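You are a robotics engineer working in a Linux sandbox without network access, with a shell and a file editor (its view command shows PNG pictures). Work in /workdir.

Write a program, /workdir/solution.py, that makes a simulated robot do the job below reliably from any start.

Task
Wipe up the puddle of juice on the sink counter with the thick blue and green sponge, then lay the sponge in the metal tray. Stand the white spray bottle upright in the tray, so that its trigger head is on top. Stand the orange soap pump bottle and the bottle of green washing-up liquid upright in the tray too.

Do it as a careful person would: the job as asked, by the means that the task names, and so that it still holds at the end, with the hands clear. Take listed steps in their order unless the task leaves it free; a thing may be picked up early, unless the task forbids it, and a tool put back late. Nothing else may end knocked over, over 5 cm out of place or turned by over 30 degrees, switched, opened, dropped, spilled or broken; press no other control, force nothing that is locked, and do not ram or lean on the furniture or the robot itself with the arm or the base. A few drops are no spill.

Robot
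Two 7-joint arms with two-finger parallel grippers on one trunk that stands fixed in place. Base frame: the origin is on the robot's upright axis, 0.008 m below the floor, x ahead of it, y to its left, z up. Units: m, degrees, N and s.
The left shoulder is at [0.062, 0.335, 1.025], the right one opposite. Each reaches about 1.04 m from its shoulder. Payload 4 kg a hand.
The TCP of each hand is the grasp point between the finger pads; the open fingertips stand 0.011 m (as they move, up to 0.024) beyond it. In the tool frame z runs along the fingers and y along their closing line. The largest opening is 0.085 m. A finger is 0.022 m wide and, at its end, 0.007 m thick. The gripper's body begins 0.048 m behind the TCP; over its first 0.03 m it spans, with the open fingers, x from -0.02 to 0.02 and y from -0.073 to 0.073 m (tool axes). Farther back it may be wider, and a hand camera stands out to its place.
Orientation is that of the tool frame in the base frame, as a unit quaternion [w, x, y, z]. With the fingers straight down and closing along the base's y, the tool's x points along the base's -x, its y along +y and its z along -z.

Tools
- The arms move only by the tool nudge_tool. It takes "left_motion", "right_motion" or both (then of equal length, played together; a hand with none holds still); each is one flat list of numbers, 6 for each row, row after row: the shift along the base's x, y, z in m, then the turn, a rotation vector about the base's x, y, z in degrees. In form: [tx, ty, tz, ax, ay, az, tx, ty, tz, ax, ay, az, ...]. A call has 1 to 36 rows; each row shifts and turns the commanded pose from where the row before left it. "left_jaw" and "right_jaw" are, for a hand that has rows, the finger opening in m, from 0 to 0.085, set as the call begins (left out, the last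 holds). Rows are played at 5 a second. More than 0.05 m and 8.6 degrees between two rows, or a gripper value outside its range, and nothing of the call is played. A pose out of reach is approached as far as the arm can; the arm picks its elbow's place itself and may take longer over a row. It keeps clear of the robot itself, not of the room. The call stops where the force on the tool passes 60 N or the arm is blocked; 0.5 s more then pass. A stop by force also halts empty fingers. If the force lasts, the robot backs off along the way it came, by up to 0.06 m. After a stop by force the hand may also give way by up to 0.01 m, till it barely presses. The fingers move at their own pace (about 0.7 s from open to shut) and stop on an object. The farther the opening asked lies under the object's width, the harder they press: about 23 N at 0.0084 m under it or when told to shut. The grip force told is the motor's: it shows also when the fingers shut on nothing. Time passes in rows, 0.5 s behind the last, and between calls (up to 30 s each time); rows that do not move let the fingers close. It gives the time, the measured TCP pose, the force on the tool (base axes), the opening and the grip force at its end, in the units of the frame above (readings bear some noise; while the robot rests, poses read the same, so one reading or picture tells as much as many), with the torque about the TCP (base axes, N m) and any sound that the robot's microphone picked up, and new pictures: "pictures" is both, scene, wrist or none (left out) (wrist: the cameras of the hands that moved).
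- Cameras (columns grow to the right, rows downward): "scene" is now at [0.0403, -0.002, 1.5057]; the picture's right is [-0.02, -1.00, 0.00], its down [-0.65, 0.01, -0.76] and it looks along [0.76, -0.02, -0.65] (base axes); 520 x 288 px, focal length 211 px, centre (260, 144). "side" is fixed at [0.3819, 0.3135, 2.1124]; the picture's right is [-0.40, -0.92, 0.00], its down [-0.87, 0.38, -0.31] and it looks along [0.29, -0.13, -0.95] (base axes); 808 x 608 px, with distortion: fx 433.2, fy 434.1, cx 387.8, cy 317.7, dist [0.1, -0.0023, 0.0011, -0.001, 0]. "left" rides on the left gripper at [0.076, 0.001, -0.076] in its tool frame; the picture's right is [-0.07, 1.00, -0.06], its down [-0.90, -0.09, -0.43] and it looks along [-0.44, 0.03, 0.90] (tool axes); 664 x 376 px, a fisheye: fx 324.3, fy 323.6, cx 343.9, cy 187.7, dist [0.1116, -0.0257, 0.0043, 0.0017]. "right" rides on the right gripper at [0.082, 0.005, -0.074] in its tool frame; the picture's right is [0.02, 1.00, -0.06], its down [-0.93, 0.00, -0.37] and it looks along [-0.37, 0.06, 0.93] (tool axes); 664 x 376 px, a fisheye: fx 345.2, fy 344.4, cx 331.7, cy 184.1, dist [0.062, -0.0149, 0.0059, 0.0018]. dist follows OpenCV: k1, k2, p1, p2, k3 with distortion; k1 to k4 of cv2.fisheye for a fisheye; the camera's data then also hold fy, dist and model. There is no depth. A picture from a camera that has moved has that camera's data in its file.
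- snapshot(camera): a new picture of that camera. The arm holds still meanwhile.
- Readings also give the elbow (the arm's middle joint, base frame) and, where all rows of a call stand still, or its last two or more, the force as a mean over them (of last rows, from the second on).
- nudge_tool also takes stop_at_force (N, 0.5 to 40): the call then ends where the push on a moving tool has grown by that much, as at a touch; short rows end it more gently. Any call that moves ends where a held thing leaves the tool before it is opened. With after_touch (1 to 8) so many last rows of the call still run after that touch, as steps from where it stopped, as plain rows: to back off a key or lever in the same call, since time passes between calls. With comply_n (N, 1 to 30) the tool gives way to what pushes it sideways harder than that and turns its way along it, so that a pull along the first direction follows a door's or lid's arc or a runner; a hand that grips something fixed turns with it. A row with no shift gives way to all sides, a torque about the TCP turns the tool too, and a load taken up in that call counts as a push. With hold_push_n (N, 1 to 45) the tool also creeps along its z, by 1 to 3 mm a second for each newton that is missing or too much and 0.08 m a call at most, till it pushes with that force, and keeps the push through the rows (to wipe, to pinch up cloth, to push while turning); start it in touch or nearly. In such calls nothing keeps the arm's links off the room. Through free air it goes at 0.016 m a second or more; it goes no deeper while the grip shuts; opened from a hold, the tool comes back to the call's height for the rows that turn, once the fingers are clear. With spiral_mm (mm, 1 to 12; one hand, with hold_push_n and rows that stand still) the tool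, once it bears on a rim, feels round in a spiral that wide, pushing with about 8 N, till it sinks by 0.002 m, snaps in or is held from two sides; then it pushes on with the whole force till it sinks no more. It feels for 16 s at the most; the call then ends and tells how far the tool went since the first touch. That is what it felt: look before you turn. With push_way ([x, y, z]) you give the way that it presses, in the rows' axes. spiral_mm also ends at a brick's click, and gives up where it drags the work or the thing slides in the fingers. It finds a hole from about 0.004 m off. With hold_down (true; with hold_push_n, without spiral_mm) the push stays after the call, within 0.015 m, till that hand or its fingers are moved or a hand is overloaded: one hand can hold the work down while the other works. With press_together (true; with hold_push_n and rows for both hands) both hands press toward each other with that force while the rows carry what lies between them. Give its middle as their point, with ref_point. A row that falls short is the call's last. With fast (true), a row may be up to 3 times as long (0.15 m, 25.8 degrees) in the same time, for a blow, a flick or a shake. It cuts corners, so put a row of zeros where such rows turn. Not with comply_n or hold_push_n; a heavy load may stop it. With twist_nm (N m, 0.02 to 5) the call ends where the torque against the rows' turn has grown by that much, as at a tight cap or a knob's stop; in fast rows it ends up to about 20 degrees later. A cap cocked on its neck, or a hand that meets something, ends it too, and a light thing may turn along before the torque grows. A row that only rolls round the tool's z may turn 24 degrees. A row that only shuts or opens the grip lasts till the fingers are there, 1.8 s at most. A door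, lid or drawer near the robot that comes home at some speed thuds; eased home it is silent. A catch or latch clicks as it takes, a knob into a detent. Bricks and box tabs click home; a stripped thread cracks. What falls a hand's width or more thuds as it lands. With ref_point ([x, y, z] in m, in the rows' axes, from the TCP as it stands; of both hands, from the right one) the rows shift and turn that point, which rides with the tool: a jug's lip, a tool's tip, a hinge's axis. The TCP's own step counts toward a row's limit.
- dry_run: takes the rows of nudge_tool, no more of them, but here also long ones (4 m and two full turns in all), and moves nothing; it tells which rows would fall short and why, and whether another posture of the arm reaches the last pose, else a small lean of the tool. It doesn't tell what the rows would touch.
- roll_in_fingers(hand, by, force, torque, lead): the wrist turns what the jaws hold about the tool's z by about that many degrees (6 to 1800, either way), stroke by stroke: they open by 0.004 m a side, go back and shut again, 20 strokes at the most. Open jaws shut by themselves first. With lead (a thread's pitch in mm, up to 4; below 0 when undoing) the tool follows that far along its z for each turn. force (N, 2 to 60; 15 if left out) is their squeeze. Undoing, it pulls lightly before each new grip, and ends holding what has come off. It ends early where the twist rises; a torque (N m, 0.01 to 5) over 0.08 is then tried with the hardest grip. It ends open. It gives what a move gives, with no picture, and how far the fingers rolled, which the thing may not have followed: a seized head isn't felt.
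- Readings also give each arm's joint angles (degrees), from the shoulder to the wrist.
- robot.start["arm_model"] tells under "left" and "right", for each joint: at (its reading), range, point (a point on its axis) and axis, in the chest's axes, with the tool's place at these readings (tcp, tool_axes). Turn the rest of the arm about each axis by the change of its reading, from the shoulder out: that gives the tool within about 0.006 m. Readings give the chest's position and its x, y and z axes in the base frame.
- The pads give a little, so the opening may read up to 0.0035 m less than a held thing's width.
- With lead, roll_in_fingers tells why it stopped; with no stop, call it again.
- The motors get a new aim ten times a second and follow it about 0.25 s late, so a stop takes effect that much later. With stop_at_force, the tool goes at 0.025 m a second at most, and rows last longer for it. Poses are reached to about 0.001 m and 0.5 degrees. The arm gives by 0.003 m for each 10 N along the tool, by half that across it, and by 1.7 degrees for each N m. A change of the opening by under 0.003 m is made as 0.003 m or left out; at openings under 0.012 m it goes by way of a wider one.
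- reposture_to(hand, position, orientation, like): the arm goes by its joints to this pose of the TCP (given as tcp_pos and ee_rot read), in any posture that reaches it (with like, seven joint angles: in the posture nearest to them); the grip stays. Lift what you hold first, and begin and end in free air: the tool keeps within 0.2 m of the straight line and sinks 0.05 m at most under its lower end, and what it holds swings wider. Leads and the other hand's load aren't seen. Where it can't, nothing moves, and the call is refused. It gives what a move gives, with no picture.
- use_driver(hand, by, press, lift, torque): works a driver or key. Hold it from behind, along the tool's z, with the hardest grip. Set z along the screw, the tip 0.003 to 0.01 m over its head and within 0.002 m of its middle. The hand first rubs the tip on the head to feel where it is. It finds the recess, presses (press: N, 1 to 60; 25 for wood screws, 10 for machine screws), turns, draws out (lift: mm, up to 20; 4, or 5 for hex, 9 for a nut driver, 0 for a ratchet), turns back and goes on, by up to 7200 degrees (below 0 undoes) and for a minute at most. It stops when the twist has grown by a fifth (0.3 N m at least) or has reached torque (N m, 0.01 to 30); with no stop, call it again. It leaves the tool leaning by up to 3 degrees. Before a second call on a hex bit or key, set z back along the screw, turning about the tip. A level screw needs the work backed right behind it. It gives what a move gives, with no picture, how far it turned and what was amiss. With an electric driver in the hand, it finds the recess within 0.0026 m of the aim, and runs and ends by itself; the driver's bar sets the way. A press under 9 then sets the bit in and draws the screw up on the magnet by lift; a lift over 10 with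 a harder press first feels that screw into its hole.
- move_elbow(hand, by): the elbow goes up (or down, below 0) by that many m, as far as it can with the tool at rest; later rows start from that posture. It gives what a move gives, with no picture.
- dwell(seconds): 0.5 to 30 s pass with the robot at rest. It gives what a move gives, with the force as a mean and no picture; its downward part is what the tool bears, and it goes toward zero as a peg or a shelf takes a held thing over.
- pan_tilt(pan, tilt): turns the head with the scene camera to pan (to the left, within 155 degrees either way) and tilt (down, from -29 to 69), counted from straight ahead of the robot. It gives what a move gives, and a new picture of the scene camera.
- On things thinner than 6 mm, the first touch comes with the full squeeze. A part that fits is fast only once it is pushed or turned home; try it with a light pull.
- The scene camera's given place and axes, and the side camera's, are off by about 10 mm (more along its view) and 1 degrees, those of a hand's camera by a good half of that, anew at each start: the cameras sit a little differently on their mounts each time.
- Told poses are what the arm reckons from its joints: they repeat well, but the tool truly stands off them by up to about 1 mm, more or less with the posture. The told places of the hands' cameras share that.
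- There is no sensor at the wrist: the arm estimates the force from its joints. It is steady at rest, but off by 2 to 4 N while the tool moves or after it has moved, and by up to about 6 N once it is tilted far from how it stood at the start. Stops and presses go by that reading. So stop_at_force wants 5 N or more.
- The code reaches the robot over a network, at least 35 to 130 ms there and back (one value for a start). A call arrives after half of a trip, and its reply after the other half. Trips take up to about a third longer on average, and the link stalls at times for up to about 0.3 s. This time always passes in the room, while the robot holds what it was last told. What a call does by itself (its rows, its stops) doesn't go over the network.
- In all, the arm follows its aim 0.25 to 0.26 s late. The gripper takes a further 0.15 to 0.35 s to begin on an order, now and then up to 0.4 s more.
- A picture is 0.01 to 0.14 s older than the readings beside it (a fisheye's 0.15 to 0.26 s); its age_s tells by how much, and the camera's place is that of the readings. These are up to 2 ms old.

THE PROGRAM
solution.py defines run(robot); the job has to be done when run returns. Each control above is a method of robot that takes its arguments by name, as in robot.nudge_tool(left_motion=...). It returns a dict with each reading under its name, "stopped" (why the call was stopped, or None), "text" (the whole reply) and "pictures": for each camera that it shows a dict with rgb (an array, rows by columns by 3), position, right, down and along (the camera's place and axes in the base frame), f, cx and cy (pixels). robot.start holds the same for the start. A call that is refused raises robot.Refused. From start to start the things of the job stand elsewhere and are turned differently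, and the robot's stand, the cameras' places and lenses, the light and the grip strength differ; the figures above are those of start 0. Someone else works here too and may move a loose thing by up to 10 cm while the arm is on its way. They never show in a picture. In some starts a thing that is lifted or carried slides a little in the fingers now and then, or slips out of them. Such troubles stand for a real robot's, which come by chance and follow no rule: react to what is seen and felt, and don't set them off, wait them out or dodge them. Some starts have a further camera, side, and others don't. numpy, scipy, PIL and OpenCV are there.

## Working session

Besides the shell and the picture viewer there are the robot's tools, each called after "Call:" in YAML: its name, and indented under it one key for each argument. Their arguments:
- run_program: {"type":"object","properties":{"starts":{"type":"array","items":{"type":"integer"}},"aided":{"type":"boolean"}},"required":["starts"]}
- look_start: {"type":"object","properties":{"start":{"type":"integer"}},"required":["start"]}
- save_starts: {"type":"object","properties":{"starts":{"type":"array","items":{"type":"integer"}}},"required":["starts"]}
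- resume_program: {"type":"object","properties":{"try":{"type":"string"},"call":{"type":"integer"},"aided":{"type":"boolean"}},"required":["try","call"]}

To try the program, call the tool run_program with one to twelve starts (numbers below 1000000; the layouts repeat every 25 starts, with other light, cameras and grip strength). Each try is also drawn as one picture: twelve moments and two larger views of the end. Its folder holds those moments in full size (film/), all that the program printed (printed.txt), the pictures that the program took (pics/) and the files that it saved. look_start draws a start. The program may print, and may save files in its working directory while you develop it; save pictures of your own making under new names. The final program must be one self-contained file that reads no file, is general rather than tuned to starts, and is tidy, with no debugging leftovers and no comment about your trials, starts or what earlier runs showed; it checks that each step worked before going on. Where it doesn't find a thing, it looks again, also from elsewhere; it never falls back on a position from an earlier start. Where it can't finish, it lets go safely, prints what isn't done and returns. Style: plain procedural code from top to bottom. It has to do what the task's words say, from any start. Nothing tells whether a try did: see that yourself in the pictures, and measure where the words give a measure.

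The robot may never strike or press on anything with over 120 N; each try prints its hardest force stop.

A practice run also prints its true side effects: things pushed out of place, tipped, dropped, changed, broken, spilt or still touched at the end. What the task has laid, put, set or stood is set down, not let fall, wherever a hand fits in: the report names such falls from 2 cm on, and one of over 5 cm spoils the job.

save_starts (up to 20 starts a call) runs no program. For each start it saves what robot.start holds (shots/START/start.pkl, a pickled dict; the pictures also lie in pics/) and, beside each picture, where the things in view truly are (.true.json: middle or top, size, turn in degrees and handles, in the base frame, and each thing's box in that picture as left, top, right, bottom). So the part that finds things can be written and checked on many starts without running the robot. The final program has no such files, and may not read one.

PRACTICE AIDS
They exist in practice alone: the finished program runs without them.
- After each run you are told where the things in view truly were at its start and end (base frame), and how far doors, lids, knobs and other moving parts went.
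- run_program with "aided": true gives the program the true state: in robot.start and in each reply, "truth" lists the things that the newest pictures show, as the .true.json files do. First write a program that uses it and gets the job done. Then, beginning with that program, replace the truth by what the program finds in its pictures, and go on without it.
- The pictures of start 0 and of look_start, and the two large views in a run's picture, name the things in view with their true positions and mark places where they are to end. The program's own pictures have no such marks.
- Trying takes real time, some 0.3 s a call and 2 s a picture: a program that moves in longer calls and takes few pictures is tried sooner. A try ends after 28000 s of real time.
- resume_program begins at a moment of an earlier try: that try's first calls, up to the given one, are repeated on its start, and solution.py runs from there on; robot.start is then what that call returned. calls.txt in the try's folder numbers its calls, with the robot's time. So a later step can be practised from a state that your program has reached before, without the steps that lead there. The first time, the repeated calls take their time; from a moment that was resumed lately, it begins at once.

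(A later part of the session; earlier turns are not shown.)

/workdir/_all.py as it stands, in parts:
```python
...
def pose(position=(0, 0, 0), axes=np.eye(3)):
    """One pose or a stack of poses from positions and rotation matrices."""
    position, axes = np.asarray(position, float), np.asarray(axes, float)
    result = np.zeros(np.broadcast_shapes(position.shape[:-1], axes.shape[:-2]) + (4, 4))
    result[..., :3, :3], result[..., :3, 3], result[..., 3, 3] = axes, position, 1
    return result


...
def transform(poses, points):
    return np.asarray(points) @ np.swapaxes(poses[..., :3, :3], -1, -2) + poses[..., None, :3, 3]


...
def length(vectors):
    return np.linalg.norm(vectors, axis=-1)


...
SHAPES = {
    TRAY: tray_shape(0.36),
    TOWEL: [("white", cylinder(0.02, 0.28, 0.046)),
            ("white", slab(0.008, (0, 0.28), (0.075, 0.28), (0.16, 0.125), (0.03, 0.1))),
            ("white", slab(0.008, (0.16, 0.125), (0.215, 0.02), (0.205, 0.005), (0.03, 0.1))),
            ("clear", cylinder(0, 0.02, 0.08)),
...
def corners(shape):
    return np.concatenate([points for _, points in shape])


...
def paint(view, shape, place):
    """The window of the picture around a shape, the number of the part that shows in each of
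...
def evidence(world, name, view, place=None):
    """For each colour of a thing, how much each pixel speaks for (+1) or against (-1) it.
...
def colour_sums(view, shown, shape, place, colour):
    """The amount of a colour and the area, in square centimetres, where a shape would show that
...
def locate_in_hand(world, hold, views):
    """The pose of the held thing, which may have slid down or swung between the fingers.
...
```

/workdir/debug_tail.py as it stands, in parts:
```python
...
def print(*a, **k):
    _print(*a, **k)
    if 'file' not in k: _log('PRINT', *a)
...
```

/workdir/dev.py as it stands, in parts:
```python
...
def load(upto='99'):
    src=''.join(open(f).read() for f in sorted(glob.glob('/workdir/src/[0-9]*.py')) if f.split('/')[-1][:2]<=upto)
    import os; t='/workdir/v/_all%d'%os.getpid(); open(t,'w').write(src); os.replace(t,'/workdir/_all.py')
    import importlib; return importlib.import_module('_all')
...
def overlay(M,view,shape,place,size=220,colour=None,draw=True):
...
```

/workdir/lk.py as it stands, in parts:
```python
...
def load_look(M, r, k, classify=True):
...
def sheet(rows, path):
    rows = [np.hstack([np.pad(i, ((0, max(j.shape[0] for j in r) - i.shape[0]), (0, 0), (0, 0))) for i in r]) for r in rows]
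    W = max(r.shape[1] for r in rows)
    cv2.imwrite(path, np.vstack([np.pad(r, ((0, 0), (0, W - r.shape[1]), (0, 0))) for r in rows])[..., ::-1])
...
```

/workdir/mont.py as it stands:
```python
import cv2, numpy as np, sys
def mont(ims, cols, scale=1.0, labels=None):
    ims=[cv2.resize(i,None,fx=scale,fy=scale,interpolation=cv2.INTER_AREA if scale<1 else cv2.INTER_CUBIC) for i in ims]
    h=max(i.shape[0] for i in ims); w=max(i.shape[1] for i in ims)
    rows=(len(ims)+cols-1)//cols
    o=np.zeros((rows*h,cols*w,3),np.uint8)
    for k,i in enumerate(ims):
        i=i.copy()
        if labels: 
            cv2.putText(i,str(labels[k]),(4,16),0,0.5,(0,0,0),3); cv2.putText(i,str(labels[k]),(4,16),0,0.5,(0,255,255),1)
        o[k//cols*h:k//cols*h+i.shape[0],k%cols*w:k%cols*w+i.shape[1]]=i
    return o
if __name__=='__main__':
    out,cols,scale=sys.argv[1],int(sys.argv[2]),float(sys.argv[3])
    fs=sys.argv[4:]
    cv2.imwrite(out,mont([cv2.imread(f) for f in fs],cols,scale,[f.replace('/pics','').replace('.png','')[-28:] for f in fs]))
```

```bash
cd /workdir && cat fn.sh brief.sh resume_tail.py; ./brief.sh 026; for d in runs/026_*; do echo $d; grep -n "  find {} " $d/log.txt | sed -n '7,$p' | cut -c1-150 | head -0; done
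```

```text
L () 
{ 
    grep -v "reloc \|LOOK" runs/$1/log.txt | awk -v a=$2 -v b=$3 '$1>a && $1<b' | sed "s/; the commanded pose.*got//; s/ | before.*//; s/, approached as far as the arm can//" | cut -c1-${4:-250}
}
T () { # T run before after : log around each trouble
  for t in $(grep "PRINT Trouble" runs/$1/log.txt | awk '{print $1}' | uniq | head -${4:-3}); do grep PICK runs/$1/log.txt | awk -v t=$t '$1<t' | tail -1; L $1 $(python3 -c "print($t-$2)") $(python3 -c "print($t+$3)") 330 | sed 's/ q \[[^]]*\]//; s/; the commanded.*one//; s/stop_at_force/saf/' | cut -c1-200; echo; done; }
#!/bin/bash
# brief.sh RUN_PREFIX : the lines that matter
for d in /workdir/runs/$1*; do echo "== $d"; python3 - $d <<'PY'
import sys,re
for l in open(sys.argv[1]+'/log.txt'):
    l=l.rstrip(); m=re.search(r'ERR \[(-?\d+), (-?\d+), (-?\d+)\]',l)
    big=m and max(abs(int(x)) for x in m.groups())>9
    if big or re.search('PRINT|PICK|REFUSED|END|Error|sound|heard|left the|puddle|leant|touched|blocked',l): print(re.sub(r' q \[[^\]]*\]','',l)[:230])
PY
done

# ---- practice harness: goes on from a logged look
def survey(world):
    d = _pk.load(open('/workdir/runs/RUN/lookKK.pkl', 'rb'))
    vars(world).update({k: v for k, v in d['world'].items() if k != 'reading'})
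    if world.hold:
        inspect_hold(world)
        world.hold.taken = world.hold.grip
        let_go(world)
    for hand in HANDS:
        park(world, hand)
    take_stock(world, look(world))
== /workdir/runs/026_start62
  37.0   puddle ([0.67, 0.287, 0.924], 'tint 0.202')
  37.0 PICK sponge left az 0 pitch 60 h 0.031 skew 0 cost 0.8
  82.1   puddle None
 108.3 PICK spray bottle right az 30 pitch 8 h 0.198 skew 0 cost 2.5
 160.0 PICK soap bottle right az 128 pitch 20 h 0.133 skew 0 cost 2.1
 180.6   find  spray  at [0.762, -0.266, 1.063] yaw -40 tilt 0 ERR [25, -4, 0] dyaw 36 truetilt 0 q 0.09
 180.6   find {'upset': True} spray  at [0.961, -0.474, 1.059] yaw -106 tilt 0 ERR [224, -212, -4] dyaw -30 truetilt 0 q 0.31
 184.5   find  spray  at [0.782, -0.227, 1.063] yaw -20 tilt 0 ERR [45, 35, 0] dyaw 56 truetilt 0 q 0.04
 184.5   find {'upset': True} spray  at [0.955, -0.458, 1.059] yaw 50 tilt 0 ERR [218, -196, -4] dyaw -54 truetilt 0 q 0.26
 232.6 PICK washing-up liquid left az -105 pitch 50 h 0.196 skew 0 cost 1.8
 279.6 PRINT Done.
 279.6 END real 818 s cpu 47 s
== /workdir/runs/026_start63
  35.8   puddle ([0.614, 0.346, 0.926], 'tint 0.108')
  35.8 PICK sponge left az 0 pitch 60 h 0.031 skew 0 cost 1.4
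  51.3   reloc True washin at [0.754, 0.399, 1.028] yaw -44 tilt 0 ERR [0, 10, -1] dyaw -17 truetilt 0
  84.9   puddle None
 114.9 PICK spray bottle right az 180 pitch 50 h 0.258 skew 0 cost 1.1
 157.2 PICK soap bottle left az -157 pitch 32 h 0.134 skew 0 cost 1.7
 217.8 PICK washing-up liquid left az 30 pitch 35 h 0.195 skew 0 cost 1.2
 266.7 PRINT Done.
 266.7 END real 916 s cpu 37 s
== /workdir/runs/026_start64
  31.6   find  sponge at [0.325, -1.335, 0.927] yaw 0 tilt 0 ERR [-264, -1926, -2] q 0.00
  31.6   find {'upset': True} sponge at [0.885, 0.385, 0.941] yaw 120 tilt 90 ERR [296, -206, 12] q -0.02
  31.6   puddle ([0.689, 0.388, 0.911], 'tint 0.149')
  57.4   find  sponge at [0.325, -1.335, 0.927] yaw 0 tilt 0 ERR [-264, -1926, -2] q 0.00
  57.4   find {'upset': True} sponge at [0.6, 0.603, 0.941] yaw -50 tilt 90 ERR [11, 12, 12] q 0.56
  57.4 #20 reposture_to REFUSED it found no way there; nothing moved
  61.3 #22 reposture_to REFUSED it found no way there; nothing moved
  69.9   find  sponge at [0.305, -1.335, 0.927] yaw 0 tilt 0 ERR [-284, -1926, -2] q 0.00
  69.9   find {'upset': True} sponge at [0.601, 0.605, 0.941] yaw -50 tilt 90 ERR [12, 14, 12] q 0.55
  85.2   find  sponge at [0.857, 0.467, 0.927] yaw -170 tilt 0 ERR [268, -124, -2] q -0.00
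  85.2   find {'upset': True} sponge at [0.6, 0.61, 0.941] yaw -49 tilt 90 ERR [11, 19, 12] q 0.50
  85.2 PICK spray bottle right az 0 pitch 40 h 0.257 skew 0 cost 2.0
 143.7   find  sponge at [0.843, -0.522, 0.927] yaw -30 tilt 0 ERR [254, -1113, -2] q 0.00
 143.7   find {'upset': True} sponge at [0.848, 0.474, 0.941] yaw 40 tilt 90 ERR [259, -117, 12] q -0.00
 161.0   find  sponge at [0.049, -1.176, 0.927] yaw 0 tilt 0 ERR [-540, -1767, -2] q 0.00
 161.0   find {'upset': True} sponge at [0.049, -1.176, 0.927] yaw 0 tilt 0 ERR [-540, -1767, -2] q 0.00
 161.0 #94 reposture_to REFUSED it found no way there; nothing moved
 164.6 #96 reposture_to REFUSED it found no way there; nothing moved
 173.3   find  sponge at [0.049, -1.176, 0.927] yaw 0 tilt 0 ERR [-540, -1767, -2] q 0.00
 173.3   find {'upset': True} sponge at [0.6, 0.606, 0.941] yaw -50 tilt 90 ERR [11, 15, 12] q 0.53
 187.7   find  sponge at [0.859, 0.466, 0.927] yaw 12 tilt 0 ERR [270, -125, -2] q -0.00
 187.7   find {'upset': True} sponge at [0.601, 0.601, 0.941] yaw -58 tilt 90 ERR [12, 10, 12] q 0.55
 187.7 PICK soap bottle right az 143 pitch 20 h 0.133 skew 0 cost 2.0
 259.2   find  sponge at [0.826, -0.487, 0.927] yaw 110 tilt 0 ERR [237, -1078, -2] q 0.00
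 259.2   find {'upset': True} sponge at [0.848, 0.472, 0.941] yaw 40 tilt 90 ERR [259, -119, 12] q -0.00
 276.4   find  sponge at [0.315, -1.335, 0.927] yaw 0 tilt 0 ERR [-274, -1926, -2] q 0.00
 276.4   find {'upset': True} sponge at [0.896, 0.307, 0.941] yaw 129 tilt 90 ERR [307, -284, 12] q -0.00
 276.4 #157 reposture_to REFUSED it found no way there; nothing moved
 279.9 #159 reposture_to REFUSED it found no way there; nothing moved
 288.5   find  sponge at [0.315, -1.335, 0.927] yaw 0 tilt 0 ERR [-274, -1926, -2] q 0.00
 288.5   find {'upset': True} sponge at [0.849, 0.475, 0.941] yaw 50 tilt 90 ERR [260, -116, 12] q 0.00
 303.1   find  sponge at [0.86, 0.466, 0.927] yaw 6 tilt 0 ERR [271, -125, -2] q -0.00
 303.1   find {'upset': True} sponge at [0.86, 0.466, 0.927] yaw 6 tilt 0 ERR [271, -125, -2] q -0.00
 303.1 PICK washing-up liquid left az 165 pitch 35 h 0.195 skew 0 cost 1.1
 352.9   find  sponge at [0.823, -0.493, 0.927] yaw 101 tilt 0 ERR [234, -1084, -2] q -0.00
 352.9   find {'upset': True} sponge at [0.841, 0.104, 0.945] yaw -10 tilt 90 ERR [252, -487, 16] q 0.00
 370.2   find  sponge at [0.315, -1.345, 0.927] yaw 0 tilt 0 ERR [-274, -1936, -2] q 0.00
 370.2   find {'upset': True} sponge at [0.81, 0.12, 0.945] yaw -120 tilt 90 ERR [221, -471, 16] q 0.21
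 370.2 #227 reposture_to REFUSED it found no way there; nothing moved
 374.5 #229 reposture_to REFUSED it found no way there; nothing moved
 383.4   find  sponge at [0.305, -1.355, 0.927] yaw 40 tilt 0 ERR [-284, -1946, -2] q 0.00
 383.4   find {'upset': True} sponge at [0.81, 0.121, 0.945] yaw -110 tilt 90 ERR [221, -470, 16] q 0.22
 397.8   find  sponge at [0.807, 0.127, 0.931] yaw -80 tilt 0 ERR [218, -464, 2] q 0.43
 397.8   find {'upset': True} sponge at [0.807, 0.127, 0.931] yaw -80 tilt 0 ERR [218, -464, 2] q 0.43
 397.8 PRINT Not done: the puddle isn't wiped up; the sponge isn't in the tray as asked.
 397.8 END real 915 s cpu 72 s
== /workdir/runs/026_start65
  36.2   puddle ([0.628, 0.267, 0.915], 'tint 0.255')
  36.2 PICK sponge left az 0 pitch 60 h 0.031 skew 0 cost 0.8
  61.4   reloc True washin at [0.823, 0.252, 1.017] yaw -28 tilt 0 ERR [-10, 12, 0] dyaw -27 truetilt 0
  65.3   find  soap b at [0.964, 0.164, 0.984] yaw -48 tilt 0 ERR [28, 35, -1] dyaw -45 truetilt 0 q 0.23
  65.3   find {'upset': True} soap b at [0.964, 0.164, 0.984] yaw -48 tilt 0 ERR [28, 35, -1] dyaw -45 truetilt 0 q 0.23
  83.8   puddle ([0.626, 0.271, 0.915], 'tint 0.019')
  99.0   puddle None
 123.6 PICK spray bottle right az 0 pitch 50 h 0.258 skew 0 cost 0.8
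 169.1 PICK soap bottle left az 23 pitch 12 h 0.132 skew 0 cost 3.7
 211.8   find  spray  at [0.667, -0.174, 1.054] yaw 56 tilt 0 ERR [-19, 45, -1] dyaw 79 truetilt 0 q 0.18
 211.8   find {'upset': True} spray  at [0.998, -0.526, 0.944] yaw -176 tilt 90 ERR [312, -307, -111] dyaw 27 truetilt 0 q 0.31
 215.5   find  spray  at [0.673, -0.192, 1.054] yaw 44 tilt 0 ERR [-13, 27, -1] dyaw 67 truetilt 0 q 0.22
 215.5   find {'upset': True} spray  at [1.009, -0.526, 0.944] yaw -170 tilt 90 ERR [323, -307, -111] dyaw 33 truetilt 0 q 0.28
 222.2   find  spray  at [0.655, -0.176, 1.054] yaw 58 tilt 0 ERR [-31, 43, -1] dyaw 81 truetilt 0 q 0.14
 222.2   find {'upset': True} spray  at [1.006, -0.523, 0.944] yaw 4 tilt 90 ERR [320, -304, -111] dyaw 27 truetilt 0 q 0.33
 241.9 PICK washing-up liquid left az 0 pitch 50 h 0.196 skew 0 cost 1.1
 282.3 PRINT Done.
 282.3 END real 938 s cpu 46 s
== /workdir/runs/026_start66
  35.3   puddle ([0.628, 0.407, 0.919], 'tint 0.072')
  35.3 PICK sponge left az 0 pitch 60 h 0.031 skew 0 cost 1.3
  86.0   puddle None
 100.5   reloc True washin at [0.936, 0.391, 1.02] yaw -25 tilt 0 ERR [2, 10, 1] dyaw 1 truetilt 0
 110.2 PICK spray bottle right az 180 pitch 20 h 0.257 skew 0 cost 1.7
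 165.6 PICK soap bottle left az -37 pitch 12 h 0.132 skew 0 cost 3.5
 227.9 PICK washing-up liquid left az 30 pitch 35 h 0.195 skew 0 cost 1.3
 272.5 PRINT Done.
 272.5 END real 873 s cpu 36 s
== /workdir/runs/026_start67
  30.7   find  sponge at [0.815, 0.4, 0.933] yaw 21 tilt 0 ERR [328, -143, -2] q 0.41
  30.7   find {'upset': True} sponge at [0.815, 0.4, 0.933] yaw 21 tilt 0 ERR [328, -143, -2] q 0.41
  30.7   puddle None
  53.5   find  sponge at [0.814, 0.403, 0.933] yaw -130 tilt 0 ERR [327, -140, -2] q -0.00
  53.5   find {'upset': True} sponge at [0.814, 0.403, 0.933] yaw -130 tilt 0 ERR [327, -140, -2] q -0.00
  53.5   puddle None
  53.5 #20 reposture_to REFUSED it found no way there; nothing moved
  58.7 #22 reposture_to REFUSED it found no way there; nothing moved
  67.3   find  sponge at [0.81, 0.399, 0.933] yaw 60 tilt 0 ERR [323, -144, -2] q -0.00
  67.3   find {'upset': True} sponge at [0.81, 0.399, 0.933] yaw 60 tilt 0 ERR [323, -144, -2] q -0.00
  67.3   puddle None
  82.9   find  sponge at [0.808, 0.396, 0.933] yaw 60 tilt 0 ERR [321, -147, -2] q -0.00
  82.9   find {'upset': True} sponge at [0.808, 0.396, 0.933] yaw 60 tilt 0 ERR [321, -147, -2] q -0.00
  82.9   puddle None
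  82.9 PICK spray bottle right az -30 pitch 8 h 0.198 skew 0 cost 2.8
 158.9   find  sponge at [0.809, 0.399, 0.933] yaw 4 tilt 0 ERR [322, -144, -2] q 0.00
 158.9   find {'upset': True} sponge at [0.809, 0.399, 0.933] yaw 4 tilt 0 ERR [322, -144, -2] q 0.00
 158.9   puddle None
 176.8   find  sponge at [0.813, 0.4, 0.933] yaw 60 tilt 0 ERR [326, -143, -2] q -0.00
 176.8   find {'upset': True} sponge at [0.813, 0.4, 0.933] yaw 60 tilt 0 ERR [326, -143, -2] q -0.00
 176.8   puddle None
 176.8 #94 reposture_to REFUSED it found no way there; nothing moved
 181.4 #96 reposture_to REFUSED it found no way there; nothing moved
 190.1   find  sponge at [0.809, 0.398, 0.933] yaw 61 tilt 0 ERR [322, -145, -2] q -0.00
 190.1   find {'upset': True} sponge at [0.809, 0.398, 0.933] yaw 61 tilt 0 ERR [322, -145, -2] q -0.00
 190.1   puddle None
 205.3   find  sponge at [0.809, 0.398, 0.933] yaw 60 tilt 0 ERR [322, -145, -2] q -0.00
 205.3   find {'upset': True} sponge at [0.809, 0.398, 0.933] yaw 60 tilt 0 ERR [322, -145, -2] q -0.00
 205.3   puddle None
 205.3 PICK soap bottle right az -112 pitch 32 h 0.134 skew 0 cost 1.3
 266.5   find  sponge at [0.812, 0.397, 0.933] yaw 9 tilt 0 ERR [325, -146, -2] q 0.00
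 266.5   find {'upset': True} sponge at [0.812, 0.397, 0.933] yaw 9 tilt 0 ERR [325, -146, -2] q 0.00
 266.5   puddle None
 284.1   find  sponge at [0.812, 0.399, 0.933] yaw 59 tilt 0 ERR [325, -144, -2] q -0.00
 284.1   find {'upset': True} sponge at [0.812, 0.399, 0.933] yaw 59 tilt 0 ERR [325, -144, -2] q -0.00
 284.1   puddle None
 284.1 #156 reposture_to REFUSED it found no way there; nothing moved
 289.1 #158 reposture_to REFUSED it found no way there; nothing moved
 298.0   find  sponge at [0.81, 0.397, 0.933] yaw 60 tilt 0 ERR [323, -146, -2] q -0.00
 298.0   find {'upset': True} sponge at [0.81, 0.397, 0.933] yaw 60 tilt 0 ERR [323, -146, -2] q -0.00
 298.0   puddle None
 313.4   find  sponge at [0.809, 0.397, 0.933] yaw 70 tilt 0 ERR [322, -146, -2] q -0.00
 313.4   find {'upset': True} sponge at [0.809, 0.397, 0.933] yaw 70 tilt 0 ERR [322, -146, -2] q -0.00
 313.4   puddle None
 313.4 PICK washing-up liquid none
 313.4 PRINT Trouble: there is no safe way to take the washing-up liquid
 313.4   find  sponge at [0.811, 0.401, 0.933] yaw 0 tilt 0 ERR [324, -142, -2] q 0.00
 313.4   find {'upset': True} sponge at [0.811, 0.401, 0.933] yaw 0 tilt 0 ERR [324, -142, -2] q 0.00
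 313.4   puddle None
 336.6   find  sponge at [0.812, 0.4, 0.933] yaw 58 tilt 0 ERR [325, -143, -2] q -0.00
 336.6   find {'upset': True} sponge at [0.812, 0.4, 0.933] yaw 58 tilt 0 ERR [325, -143, -2] q -0.00
 336.6   puddle None
 336.6 #179 reposture_to REFUSED it found no way there; nothing moved
 341.2 #181 reposture_to REFUSED it found no way there; nothing moved
 350.0   find  sponge at [0.811, 0.398, 0.933] yaw 60 tilt 0 ERR [324, -145, -2] q -0.00
 350.0   find {'upset': True} sponge at [0.811, 0.398, 0.933] yaw 60 tilt 0 ERR [324, -145, -2] q -0.00
 350.0   puddle None
 365.1   find  sponge at [0.807, 0.397, 0.933] yaw 70 tilt 0 ERR [320, -146, -2] q 0.00
 365.1   find {'upset': True} sponge at [0.807, 0.397, 0.933] yaw 70 tilt 0 ERR [320, -146, -2] q 0.00
 365.1   puddle None
 365.1 PICK washing-up liquid none
 365.1 PRINT Trouble: there is no safe way to take the washing-up liquid
 365.1   find  sponge at [0.811, 0.4, 0.933] yaw 14 tilt 0 ERR [324, -143, -2] q 0.00
 365.1   find {'upset': True} sponge at [0.811, 0.4, 0.933] yaw 14 tilt 0 ERR [324, -143, -2] q 0.00
 365.1   puddle None
 388.3   find  sponge at [0.811, 0.401, 0.933] yaw 60 tilt 0 ERR [324, -142, -2] q -0.00
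 388.3   find {'upset': True} sponge at [0.811, 0.401, 0.933] yaw 60 tilt 0 ERR [324, -142, -2] q -0.00
 388.3   puddle None
 388.3 #202 reposture_to REFUSED it found no way there; nothing moved
 392.6 #204 reposture_to REFUSED it found no way there; nothing moved
 401.0   find  sponge at [0.809, 0.396, 0.933] yaw 70 tilt 0 ERR [322, -147, -2] q -0.00
 401.0   find {'upset': True} sponge at [0.809, 0.396, 0.933] yaw 70 tilt 0 ERR [322, -147, -2] q -0.00
 401.0   puddle None
 415.9   find  sponge at [0.81, 0.397, 0.933] yaw 60 tilt 0 ERR [323, -146, -2] q -0.00
 415.9   find {'upset': True} sponge at [0.81, 0.397, 0.933] yaw 60 tilt 0 ERR [323, -146, -2] q -0.00
 415.9   puddle None
 415.9 PICK washing-up liquid none
 415.9 PRINT Trouble: there is no safe way to take the washing-up liquid
 415.9   find  sponge at [0.811, 0.399, 0.933] yaw 0 tilt 0 ERR [324, -144, -2] q 0.00
 415.9   find {'upset': True} sponge at [0.811, 0.399, 0.933] yaw 0 tilt 0 ERR [324, -144, -2] q 0.00
 415.9   puddle None
 439.2   find  sponge at [0.811, 0.399, 0.933] yaw 59 tilt 0 ERR [324, -144, -2] q -0.00
 439.2   find {'upset': True} sponge at [0.811, 0.399, 0.933] yaw 59 tilt 0 ERR [324, -144, -2] q -0.00
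 439.2   puddle None
 439.2 #225 reposture_to REFUSED it found no way there; nothing moved
 444.1 #227 reposture_to REFUSED it found no way there; nothing moved
 452.6   find  sponge at [0.811, 0.399, 0.933] yaw 60 tilt 0 ERR [324, -144, -2] q -0.00
 452.6   find {'upset': True} sponge at [0.811, 0.399, 0.933] yaw 60 tilt 0 ERR [324, -144, -2] q -0.00
 452.6   puddle None
 467.7   find  sponge at [0.81, 0.396, 0.933] yaw 64 tilt 0 ERR [323, -147, -2] q -0.00
 467.7   find {'upset': True} sponge at [0.81, 0.396, 0.933] yaw 64 tilt 0 ERR [323, -147, -2] q -0.00
 467.7   puddle None
 467.7 PICK washing-up liquid none
 467.7 PRINT Trouble: there is no safe way to take the washing-up liquid
 467.7   find  sponge at [0.81, 0.401, 0.933] yaw 0 tilt 0 ERR [323, -142, -2] q 0.00
 467.7   find {'upset': True} sponge at [0.81, 0.401, 0.933] yaw 0 tilt 0 ERR [323, -142, -2] q 0.00
 467.7   puddle None
 490.5   find  sponge at [0.812, 0.4, 0.933] yaw 61 tilt 0 ERR [325, -143, -2] q -0.00
 490.5   find {'upset': True} sponge at [0.812, 0.4, 0.933] yaw 61 tilt 0 ERR [325, -143, -2] q -0.00
 490.5   puddle None
 490.5 #248 reposture_to REFUSED it found no way there; nothing moved
 495.2 #250 reposture_to REFUSED it found no way there; nothing moved
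 503.9   find  sponge at [0.809, 0.397, 0.933] yaw 62 tilt 0 ERR [322, -146, -2] q -0.00
 503.9   find {'upset': True} sponge at [0.809, 0.397, 0.933] yaw 62 tilt 0 ERR [322, -146, -2] q -0.00
 503.9   puddle None
 519.0   find  sponge at [0.81, 0.398, 0.933] yaw 62 tilt 0 ERR [323, -145, -2] q -0.00
 519.0   find {'upset': True} sponge at [0.81, 0.398, 0.933] yaw 62 tilt 0 ERR [323, -145, -2] q -0.00
 519.0   puddle None
 519.0 PICK washing-up liquid none
 519.0 PRINT Trouble: there is no safe way to take the washing-up liquid
 519.0   find  sponge at [0.811, 0.401, 0.933] yaw 4 tilt 0 ERR [324, -142, -2] q 0.00
 519.0   find {'upset': True} sponge at [0.811, 0.401, 0.933] yaw 4 tilt 0 ERR [324, -142, -2] q 0.00
 519.0   puddle None
 542.5   find  sponge at [0.81, 0.401, 0.933] yaw 60 tilt 0 ERR [323, -142, -2] q -0.00
 542.5   find {'upset': True} sponge at [0.81, 0.401, 0.933] yaw 60 tilt 0 ERR [323, -142, -2] q -0.00
 542.5   puddle None
 542.5 #271 reposture_to REFUSED it found no way there; nothing moved
 547.1 #273 reposture_to REFUSED it found no way there; nothing moved
 555.5   find  sponge at [0.811, 0.398, 0.933] yaw 60 tilt 0 ERR [324, -145, -2] q -0.00
 555.5   find {'upset': True} sponge at [0.811, 0.398, 0.933] yaw 60 tilt 0 ERR [324, -145, -2] q -0.00
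 555.5   puddle None
 570.6   find  sponge at [0.808, 0.397, 0.933] yaw 66 tilt 0 ERR [321, -146, -2] q -0.00
 570.6   find {'upset': True} sponge at [0.808, 0.397, 0.933] yaw 66 tilt 0 ERR [321, -146, -2] q -0.00
 570.6   puddle None
 570.6 PICK washing-up liquid none
 570.6 PRINT Trouble: there is no safe way to take the washing-up liquid
 570.6   find  sponge at [0.811, 0.401, 0.933] yaw 1 tilt 0 ERR [324, -142, -2] q 0.00
 570.6   find {'upset': True} sponge at [0.811, 0.401, 0.933] yaw 1 tilt 0 ERR [324, -142, -2] q 0.00
 570.6   puddle None
 594.0   find  sponge at [0.811, 0.399, 0.933] yaw 60 tilt 0 ERR [324, -144, -2] q -0.00
 594.0   find {'upset': True} sponge at [0.811, 0.399, 0.933] yaw 60 tilt 0 ERR [324, -144, -2] q -0.00
 594.0   puddle None
 594.0 #294 reposture_to REFUSED it found no way there; nothing moved
 598.4 #296 reposture_to REFUSED it found no way there; nothing moved
 606.8   find  sponge at [0.809, 0.398, 0.933] yaw 62 tilt 0 ERR [322, -145, -2] q -0.00
 606.8   find {'upset': True} sponge at [0.809, 0.398, 0.933] yaw 62 tilt 0 ERR [322, -145, -2] q -0.00
 606.8   puddle None
 622.0   find  sponge at [0.807, 0.396, 0.933] yaw 66 tilt 0 ERR [320, -147, -2] q -0.00
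 622.0   find {'upset': True} sponge at [0.807, 0.396, 0.933] yaw 66 tilt 0 ERR [320, -147, -2] q -0.00
 622.0   puddle None
 622.0 PICK washing-up liquid none
 622.0 PRINT Trouble: there is no safe way to take the washing-up liquid
 622.0   find  sponge at [0.807, 0.398, 0.933] yaw 70 tilt 0 ERR [320, -145, -2] q -0.00
 622.0   find {'upset': True} sponge at [0.807, 0.398, 0.933] yaw 70 tilt 0 ERR [320, -145, -2] q -0.00
 622.0   puddle None
 645.5   find  sponge at [0.811, 0.398, 0.933] yaw 60 tilt 0 ERR [324, -145, -2] q -0.00
 645.5   find {'upset': True} sponge at [0.811, 0.398, 0.933] yaw 60 tilt 0 ERR [324, -145, -2] q -0.00
 645.5   puddle None
 645.5 #317 reposture_to REFUSED it found no way there; nothing moved
 649.9 #319 reposture_to REFUSED it found no way there; nothing moved
 658.7   find  sponge at [0.81, 0.398, 0.933] yaw 62 tilt 0 ERR [323, -145, -2] q -0.00
 658.7   find {'upset': True} sponge at [0.81, 0.398, 0.933] yaw 62 tilt 0 ERR [323, -145, -2] q -0.00
 658.7   puddle None
 675.4   find  sponge at [0.816, 0.396, 0.933] yaw -10 tilt 0 ERR [329, -147, -2] q 0.00
 675.4   find {'upset': True} sponge at [0.816, 0.396, 0.933] yaw -10 tilt 0 ERR [329, -147, -2] q 0.00
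 675.4   puddle None
 675.4 PICK washing-up liquid none
 675.4 PRINT Trouble: there is no safe way to take the washing-up liquid
 675.4   find  sponge at [0.899, -0.364, 0.933] yaw 130 tilt 0 ERR [412, -907, -2] q 0.00
 675.4   find {'upset': True} sponge at [0.816, 0.431, 0.947] yaw 28 tilt 90 ERR [329, -112, 12] q -0.01
 675.4   puddle None
 699.0   find  sponge at [0.811, 0.4, 0.933] yaw 61 tilt 0 ERR [324, -143, -2] q -0.00
 699.0   find {'upset': True} sponge at [0.811, 0.4, 0.933] yaw 61 tilt 0 ERR [324, -143, -2] q -0.00
 699.0   puddle None
 699.0 #340 reposture_to REFUSED it found no way there; nothing moved
 703.8 #342 reposture_to REFUSED it found no way there; nothing moved
 713.0   find  sponge at [0.809, 0.398, 0.933] yaw 64 tilt 0 ERR [322, -145, -2] q -0.00
 713.0   find {'upset': True} sponge at [0.809, 0.398, 0.933] yaw 64 tilt 0 ERR [322, -145, -2] q -0.00
 713.0   puddle None
 728.3   find  sponge at [0.809, 0.396, 0.933] yaw 60 tilt 0 ERR [322, -147, -2] q -0.00
 728.3   find {'upset': True} sponge at [0.809, 0.396, 0.933] yaw 60 tilt 0 ERR [322, -147, -2] q -0.00
 728.3   puddle None
 728.3 PICK washing-up liquid none
 728.3 PRINT Trouble: there is no safe way to take the washing-up liquid
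 728.3   find  sponge at [0.811, 0.399, 0.933] yaw 10 tilt 0 ERR [324, -144, -2] q 0.00
 728.3   find {'upset': True} sponge at [0.811, 0.399, 0.933] yaw 10 tilt 0 ERR [324, -144, -2] q 0.00
 728.3   puddle None
 751.7   find  sponge at [0.81, 0.398, 0.933] yaw 60 tilt 0 ERR [323, -145, -2] q -0.00
 751.7   find {'upset': True} sponge at [0.81, 0.398, 0.933] yaw 60 tilt 0 ERR [323, -145, -2] q -0.00
 751.7   puddle None
 751.7 #363 reposture_to REFUSED it found no way there; nothing moved
 756.5 #365 reposture_to REFUSED it found no way there; nothing moved
 765.1   find  sponge at [0.809, 0.397, 0.933] yaw 60 tilt 0 ERR [322, -146, -2] q -0.00
 765.1   find {'upset': True} sponge at [0.809, 0.397, 0.933] yaw 60 tilt 0 ERR [322, -146, -2] q -0.00
 765.1   puddle None
 780.3   find  sponge at [0.805, 0.394, 0.933] yaw 70 tilt 0 ERR [318, -149, -2] q 0.00
 780.3   find {'upset': True} sponge at [0.805, 0.394, 0.933] yaw 70 tilt 0 ERR [318, -149, -2] q 0.00
 780.3   puddle None
 780.3 PRINT Not done: the puddle isn't wiped up; the sponge isn't in the tray as asked; the washing-up liquid isn't in the tray as asked.
 780.3 END real 1513 s cpu 187 s
== /workdir/runs/026_start68
  36.9   puddle ([0.233, 0.664, 0.92], 'tint 0.121')
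  36.9 PICK sponge left az 0 pitch 90 h 0.032 skew 0 cost 1.0
  77.2   puddle None
 106.0 PICK spray bottle right az 180 pitch 30 h 0.258 skew 0 cost 1.3
 161.3 PICK soap bottle left az -22 pitch 20 h 0.133 skew 0 cost 2.0
 191.4   reloc True spray  at [0.565, 0.251, 1.059] yaw -125 tilt 0 ERR [-12, 10, 0] dyaw 28 truetilt 0
 197.2   find  spray  at [0.562, 0.234, 1.059] yaw 46 tilt 0 ERR [-15, -7, 0] dyaw 19 truetilt 0 q 0.42
 197.2   find {'upset': True} spray  at [0.562, 0.234, 1.059] yaw 46 tilt 0 ERR [-15, -7, 0] dyaw 19 truetilt 0 q 0.42
 197.2   reloc False spray  at [0.565, 0.251, 1.059] yaw -125 tilt 0 ERR [-12, 10, 0] dyaw 28 truetilt 0
 214.1 PICK washing-up liquid left az 45 pitch 35 h 0.195 skew 0 cost 1.4
 234.1   reloc True soap b at [0.674, 0.326, 0.993] yaw -53 tilt 0 ERR [-11, -7, -1] dyaw -17 truetilt 0
 264.7 PRINT Done.
 264.7 END real 751 s cpu 34 s
== /workdir/runs/026_start69
  31.3   puddle ([0.671, 0.389, 0.924], 'tint 0.086')
  31.3 PICK sponge left az 0 pitch 60 h 0.031 skew 0 cost 1.0
  55.5   find  soap b at [0.918, 0.196, 0.993] yaw -155 tilt 0 ERR [-8, -17, 0] dyaw 21 truetilt 0 q 0.24
  55.5   find {'upset': True} soap b at [0.918, 0.196, 0.993] yaw -155 tilt 0 ERR [-8, -17, 0] dyaw 21 truetilt 0 q 0.24
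  77.6   puddle None
 103.9 PICK spray bottle right az 180 pitch 50 h 0.258 skew 0 cost 3.2
 174.4 PICK soap bottle left az -7 pitch 12 h 0.132 skew 0 cost 1.7
 244.6 PICK washing-up liquid left az 0 pitch 22 h 0.193 skew 0 cost 1.2
 294.3 PRINT Done.
 294.3 END real 961 s cpu 54 s
== /workdir/runs/026_start75
  31.1   puddle ([0.61, 0.381, 0.927], 'tint 0.115')
  31.1 PICK sponge left az 0 pitch 70 h 0.032 skew 0 cost 0.9
  76.1   puddle None
 105.3 PICK spray bottle right az -30 pitch 8 h 0.198 skew 0 cost 2.4
 171.2 PICK soap bottle left az -67 pitch 32 h 0.134 skew 0 cost 2.1
 253.3 PICK washing-up liquid left az -30 pitch 22 h 0.193 skew 0 cost 1.4
 304.9 PRINT Done.
 304.9 END real 1004 s cpu 68 s
== /workdir/runs/026_start76
  35.1   puddle ([0.712, -0.184, 0.91], 'tint 0.069')
  35.1 PICK sponge right az 0 pitch 60 h 0.031 skew 0 cost 0.9
  52.5   reloc True spray  at [0.241, -0.585, 1.045] yaw 158 tilt 0 ERR [10, 3, -1] dyaw -14 truetilt 0
  54.4   reloc True spray  at [0.245, -0.589, 1.045] yaw 164 tilt 0 ERR [14, -1, -1] dyaw -8 truetilt 0
  60.7   reloc True spray  at [0.245, -0.589, 1.045] yaw 164 tilt 0 ERR [14, -1, -1] dyaw -8 truetilt 0
  63.6   reloc True spray  at [0.241, -0.585, 1.045] yaw 158 tilt 0 ERR [10, 3, -1] dyaw -14 truetilt 0
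  66.6   reloc True spray  at [0.241, -0.585, 1.045] yaw 158 tilt 0 ERR [10, 3, -1] dyaw -14 truetilt 0
  82.8   puddle None
 110.5 PICK spray bottle right az 180 pitch 60 h 0.259 skew 0 cost 2.4
 158.2 PICK soap bottle right az -112 pitch 45 h 0.136 skew 0 cost 1.3
 202.1 PICK washing-up liquid right az 45 pitch 35 h 0.195 skew 0 cost 1.7
 217.8   INHAND washin at [0.829, -0.614, 1.034] yaw -74 tilt 2 ERR [5, -2, -24] dyaw 16 truetilt 0 slid 24 | before  at [0.826, -0.611, 1.058] yaw -85 tilt 0 ERR [2, 1, 0] dyaw 5 truetilt 0
 217.8 PRINT Trouble: the washing-up liquid has slid in the fingers
 217.8   INHAND washin at [0.829, -0.614, 1.034] yaw -74 tilt 2 ERR [5, -2, -24] dyaw 16 truetilt 0 slid 0 | before  at [0.829, -0.614, 1.034] yaw -74 tilt 2 ERR [5, -2, -24] dyaw 16 truetilt 0
 219.7   INHAND washin at [0.829, -0.614, 1.059] yaw -76 tilt 2 ERR [4, -3, -25] dyaw 14 truetilt 0 slid 0 | before  at [0.83, -0.614, 1.059] yaw -74 tilt 2 ERR [5, -3, -25] dyaw 16 truetilt 0
 222.6   INHAND washin at [0.748, -0.566, 1.06] yaw -68 tilt 4 ERR [7, -7, -23] dyaw 21 truetilt 1 slid 0 | before  at [0.745, -0.561, 1.059] yaw -75 tilt 1 ERR [4, -2, -24] dyaw 14 truetilt 1
 225.2   INHAND washin at [0.817, -0.571, 1.056] yaw -74 tilt 1 ERR [5, -4, -26] dyaw 21 truetilt 5 slid 2 | before  at [0.817, -0.573, 1.058] yaw -74 tilt 0 ERR [5, -6, -24] dyaw 21 truetilt 5
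 250.2 PICK washing-up liquid right az 75 pitch 50 h 0.196 skew 0 cost 1.0
 270.1   INHAND washin at [0.736, -0.51, 1.053] yaw -84 tilt 2 ERR [6, -6, -13] dyaw 12 truetilt 1 slid 13 | before  at [0.735, -0.506, 1.058] yaw -80 tilt 0 ERR [5, -2, -8] dyaw 16 truetilt 1
 270.1 PRINT Trouble: the washing-up liquid has slid in the fingers
 270.1   INHAND washin at [0.736, -0.51, 1.053] yaw -84 tilt 2 ERR [6, -6, -13] dyaw 12 truetilt 1 slid -0 | before  at [0.736, -0.51, 1.053] yaw -84 tilt 2 ERR [6, -6, -13] dyaw 12 truetilt 1
 275.6   INHAND washin at [0.739, -0.516, 1.002] yaw -85 tilt 2 ERR [7, -8, -13] dyaw 10 truetilt 3 slid -0 | before  at [0.738, -0.514, 1.002] yaw -84 tilt 0 ERR [6, -6, -13] dyaw 11 truetilt 3
 294.7 PICK washing-up liquid right az -105 pitch 50 h 0.196 skew 0 cost 0.8
 333.4 PRINT Done.
 333.4 END real 1169 s cpu 33 s
== /workdir/runs/026_start77
  30.8   puddle ([0.639, 0.329, 0.924], 'tint 0.078')
  30.8 PICK sponge left az 0 pitch 80 h 0.032 skew 0 cost 1.4
  80.4   puddle None
  93.2   INHAND sponge at [0.568, 0.15, 0.935] yaw -47 tilt 0 ERR [1, 0, -10] slid 11 | before  at [0.569, 0.149, 0.936] yaw -47 tilt 0 ERR [2, -1, -9]
 103.1 PICK spray bottle left az 180 pitch 40 h 0.259 skew 0 cost 1.5
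 151.2 PICK soap bottle right az 143 pitch 20 h 0.133 skew 0 cost 1.3
 213.2 PICK washing-up liquid left az -30 pitch 22 h 0.193 skew 0 cost 1.8
 256.8 PRINT Done.
 256.8 END real 845 s cpu 40 s
== /workdir/runs/026_start78
  31.6   puddle ([0.635, 0.345, 0.926], 'tint 0.118')
  31.6 PICK sponge left az 0 pitch 90 h 0.032 skew 0 cost 3.7
  80.4   puddle None
 112.0 PICK spray bottle right az 0 pitch 50 h 0.258 skew 0 cost 1.3
 170.5 PICK soap bottle left az 38 pitch 12 h 0.132 skew 0 cost 2.1
 222.4 PICK washing-up liquid left az -75 pitch 50 h 0.196 skew 0 cost 1.0
 267.6 PRINT Done.
 267.6 END real 787 s cpu 40 s
runs/026_start62
runs/026_start63
runs/026_start64
runs/026_start65
runs/026_start66
runs/026_start67
runs/026_start68
runs/026_start69
runs/026_start75
runs/026_start76
runs/026_start77
runs/026_start78
```

```bash
cd /workdir && cat t40.py; grep -n "LOOK" runs/026_start76/log.txt | awk '$2>210 && $2<272' | tr '\n' ' '
```

```text
from dev import *; M=load(); from _all import *; import lk,re
MID = {M.SPRAY: (0.003, 0, 0.135), M.SOAP: (0, 0, 0.069), M.LIQUID: (0, 0, 0.1015), M.SPONGE: (0, 0, 0.016)}
rows=[]
for a in sys.argv[1:]:
    r,k=a.rsplit(':',1); w,vs,t=lk.load_look(M,r,k); n=w.hold.name
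    for _ in range(2):
        p=locate_in_hand(w,w.hold,vs); w.things[n]=p; w.hold.grip=np.linalg.inv(p)@tool_pose(w.reading,w.hold.hand)
        print(a,'err',np.round(1000*(transform(p,[MID[n]])[0]-t[n]['centre'])),'tilt %.0f true %s yaw %.0f true %s'%(tilt_of(p),t[n].get('tilt'),heading_of(p[:3,0]),t[n].get('yaw')))
    rows.append([lk.draw(M,w,v,{n:p}) for v in vs])
lk.sheet(rows,'v/lk.png')
265: 211.3 LOOK 32  275: 217.8 LOOK 33  282: 217.8 LOOK 34  289: 219.7 LOOK 35  296: 222.6 LOOK 36  303: 225.2 LOOK 37  316: 237.1 LOOK 38  321: 242.0 LOOK 39  326: 250.2 LOOK 40  335: 258.0 LOOK 41  342: 260.7 LOOK 42  352: 267.2 LOOK 43  359: 270.1 LOOK 44  366: 270.1 LOOK 45  
```

```bash
cd /workdir && cat t30.py t41.py t42.py
```

```text
import sys, numpy as np, dev, lk
M = dev.load(); rows = []
for a in sys.argv[1:]:
    r, k = a.rsplit(':', 1)
    w, vs, t = lk.load_look(M, r, k)
    n = w.hold.name
    rows.append([lk.draw(M, w, v, {n: w.things[n]}) for v in vs])
lk.sheet(rows, 'v/lk.png')
from dev import *; M=load(); from _all import *; import lk,re,inspect,copy
MID = {M.SPRAY: (0.003, 0, 0.135), M.SOAP: (0, 0, 0.069), M.LIQUID: (0, 0, 0.1015), M.SPONGE: (0, 0, 0.016)}
src=inspect.getsource(M.locate_in_hand); V={}
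for name,reps in {'018':[], '010':[('0.018)','0.01)'),('4, 8, 2)','4, 8, 4)')], '006':[('0.018)','0.006)'),('4, 8, 2)','4, 8, 4)')]}.items():
    s=src
    for a,b in reps: assert a in s; s=s.replace(a,b)
    g=dict(vars(M)); exec(s,g); V[name]=g['locate_in_hand']
out=[]
for r in sys.argv[2:]:
    for k in sorted(int(re.search(r'look(\d+)', f).group(1)) for f in glob.glob(lk.run_dir(r) + '/look*.pkl')):
        w,vs,t=lk.load_look(M,r,k,False)
        if not getattr(w,'hold',None): H={}; continue
        n=w.hold.name; vs=[classify(w,v) for v in vs]; tool=tool_pose(w.reading,w.hold.hand)
        for name,f in V.items():
            h=H.setdefault(name,copy.deepcopy(w.hold)); w.things[n]=tool@np.linalg.inv(h.grip)
            p=f(w,h,vs); h.grip=np.linalg.inv(p)@tool
            out.append((name,r,k,n,1000*(transform(p,[MID[n]])[0]-t[n]['centre']),tilt_of(p),t[n].get('tilt',0)))
pickle.dump(out,open('v/t41_%s.pkl'%sys.argv[1],'wb'))
import pickle,numpy as np
R=pickle.load(open('v/t41_0.pkl','rb'))+pickle.load(open('v/t41_1.pkl','rb'))
for v in dict.fromkeys(r[0] for r in R):
    for n in sorted({r[3] for r in R}):
        S=[r for r in R if r[0]==v and r[3]==n]; e=np.array([np.linalg.norm(r[4]) for r in S]); d=np.array([r[5]-r[6] for r in S])
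        print(v,n[:6],len(S),'err',np.percentile(e,(50,90,100)).round(1),'dtilt',np.percentile(d,(0,50,90,100)).round(1),' '.join('%s:%d %.0f/%d'%(r[1],r[2],r[5],r[6]) for r in S if (r[6]>5 or abs(r[5]-r[6])>4) and n!='sponge'))
```

```bash
cd /workdir && python3 t40.py 26:76:33 26:76:44
```

```text
26:76:33 err [  5.  -2. -24.] tilt 2 true 0 yaw -74 true -90.0
26:76:33 err [  5.  -2. -24.] tilt 2 true 0 yaw -74 true -90.0
26:76:44 err [  6.  -6. -13.] tilt 2 true 1 yaw -84 true -96.0
26:76:44 err [  6.  -6. -13.] tilt 2 true 1 yaw -84 true -96.0
```

View /workdir/v/lk.png

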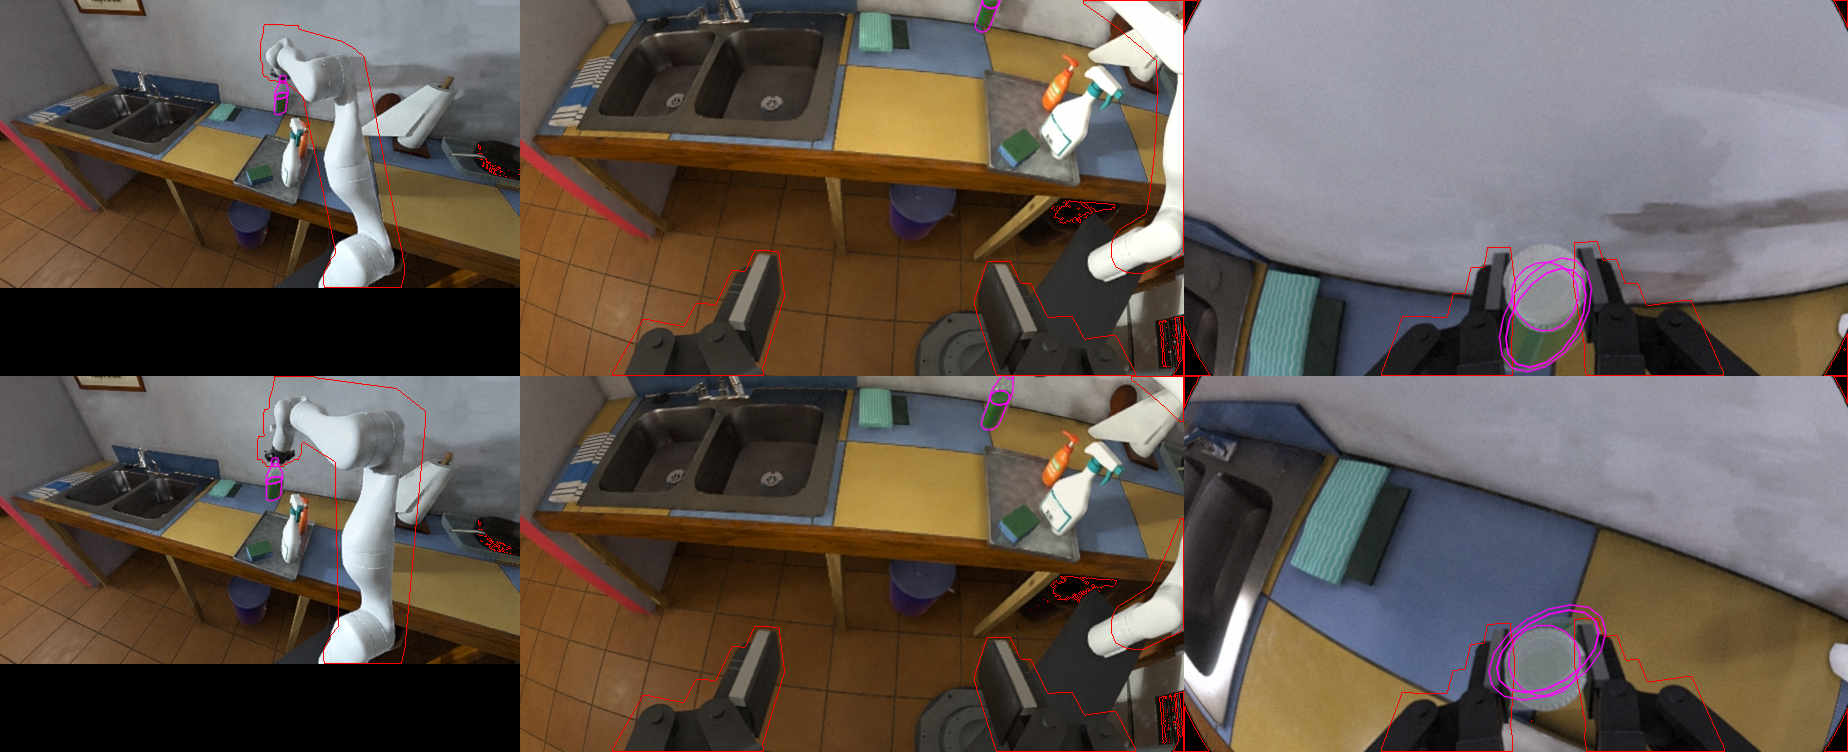

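```bash
cd /workdir && cat > t52.py <<'E'
from dev import *; M=load(); from _all import *; import lk
rows=[]
for a in sys.argv[1:]:
    r,k=a.rsplit(':',1); w,vs,t=lk.load_look(M,r,k); n=w.hold.name; before=w.things[n]; p=locate_in_hand(w,w.hold,vs)
    own=[v for v in vs if v.camera==w.hold.hand][0]
    for v in vs:
        e=[evidence(w,n,v,before)]
        for view, gains, shown in e:
            for colour in gains:
                amounts, areas = colour_sums(view, shown, SHAPES[n], before, colour).T
                gains[colour] -= np.clip(np.mean((2 * amounts - areas) / (areas + 0.5)), -0.8, 0.8) * shown
        wt=length(transform(before, corners(SHAPES[n])) - v.pose[:3, 3]).min() ** 1.5
        for pl in (before,p):
            pt=paint(v,SHAPES[n],pl)
            print(a,v.camera,[round(float(wt*e[0][1][c][pt[0]][pt[1]==i+1].sum()),1) for i,(c,_) in enumerate(SHAPES[n])] if pt else None)
    rows.append([overlay(M,own,SHAPES[n],before,colour=c)[...,::-1] for c in (None,'cap','green')]+[overlay(M,v,SHAPES[n],before,colour=c)[...,::-1] for v in vs if v is not own for c in (None,'green')])
lk.sheet(rows,'v/lk.png')
E
python3 t52.py 26:76:33 26:76:43
```

```text
26:76:33 scene [63.0, -20.1, 1.5, 0.0]
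26:76:33 scene [46.0, 62.9, -1.3, 3.9]
26:76:33 left [211.0, 26.6, 0.0, 0.0]
26:76:33 left [131.8, 141.6, 0.0, 0.0]
26:76:33 right [0.0, 81.6, -0.1, 5.9]
26:76:33 right [0.0, 80.2, -0.2, 3.3]
26:76:43 scene [82.9, -14.4, 0.0, 0.0]
26:76:43 scene [72.5, 16.4, 0.0, 0.0]
26:76:43 left [222.6, 178.4, 0.0, 0.0]
26:76:43 left [210.5, 224.9, 0.0, 0.0]
26:76:43 right [0.0, 0.3, -0.2, 73.1]
26:76:43 right [0.0, -2.7, 0.6, 62.9]
```

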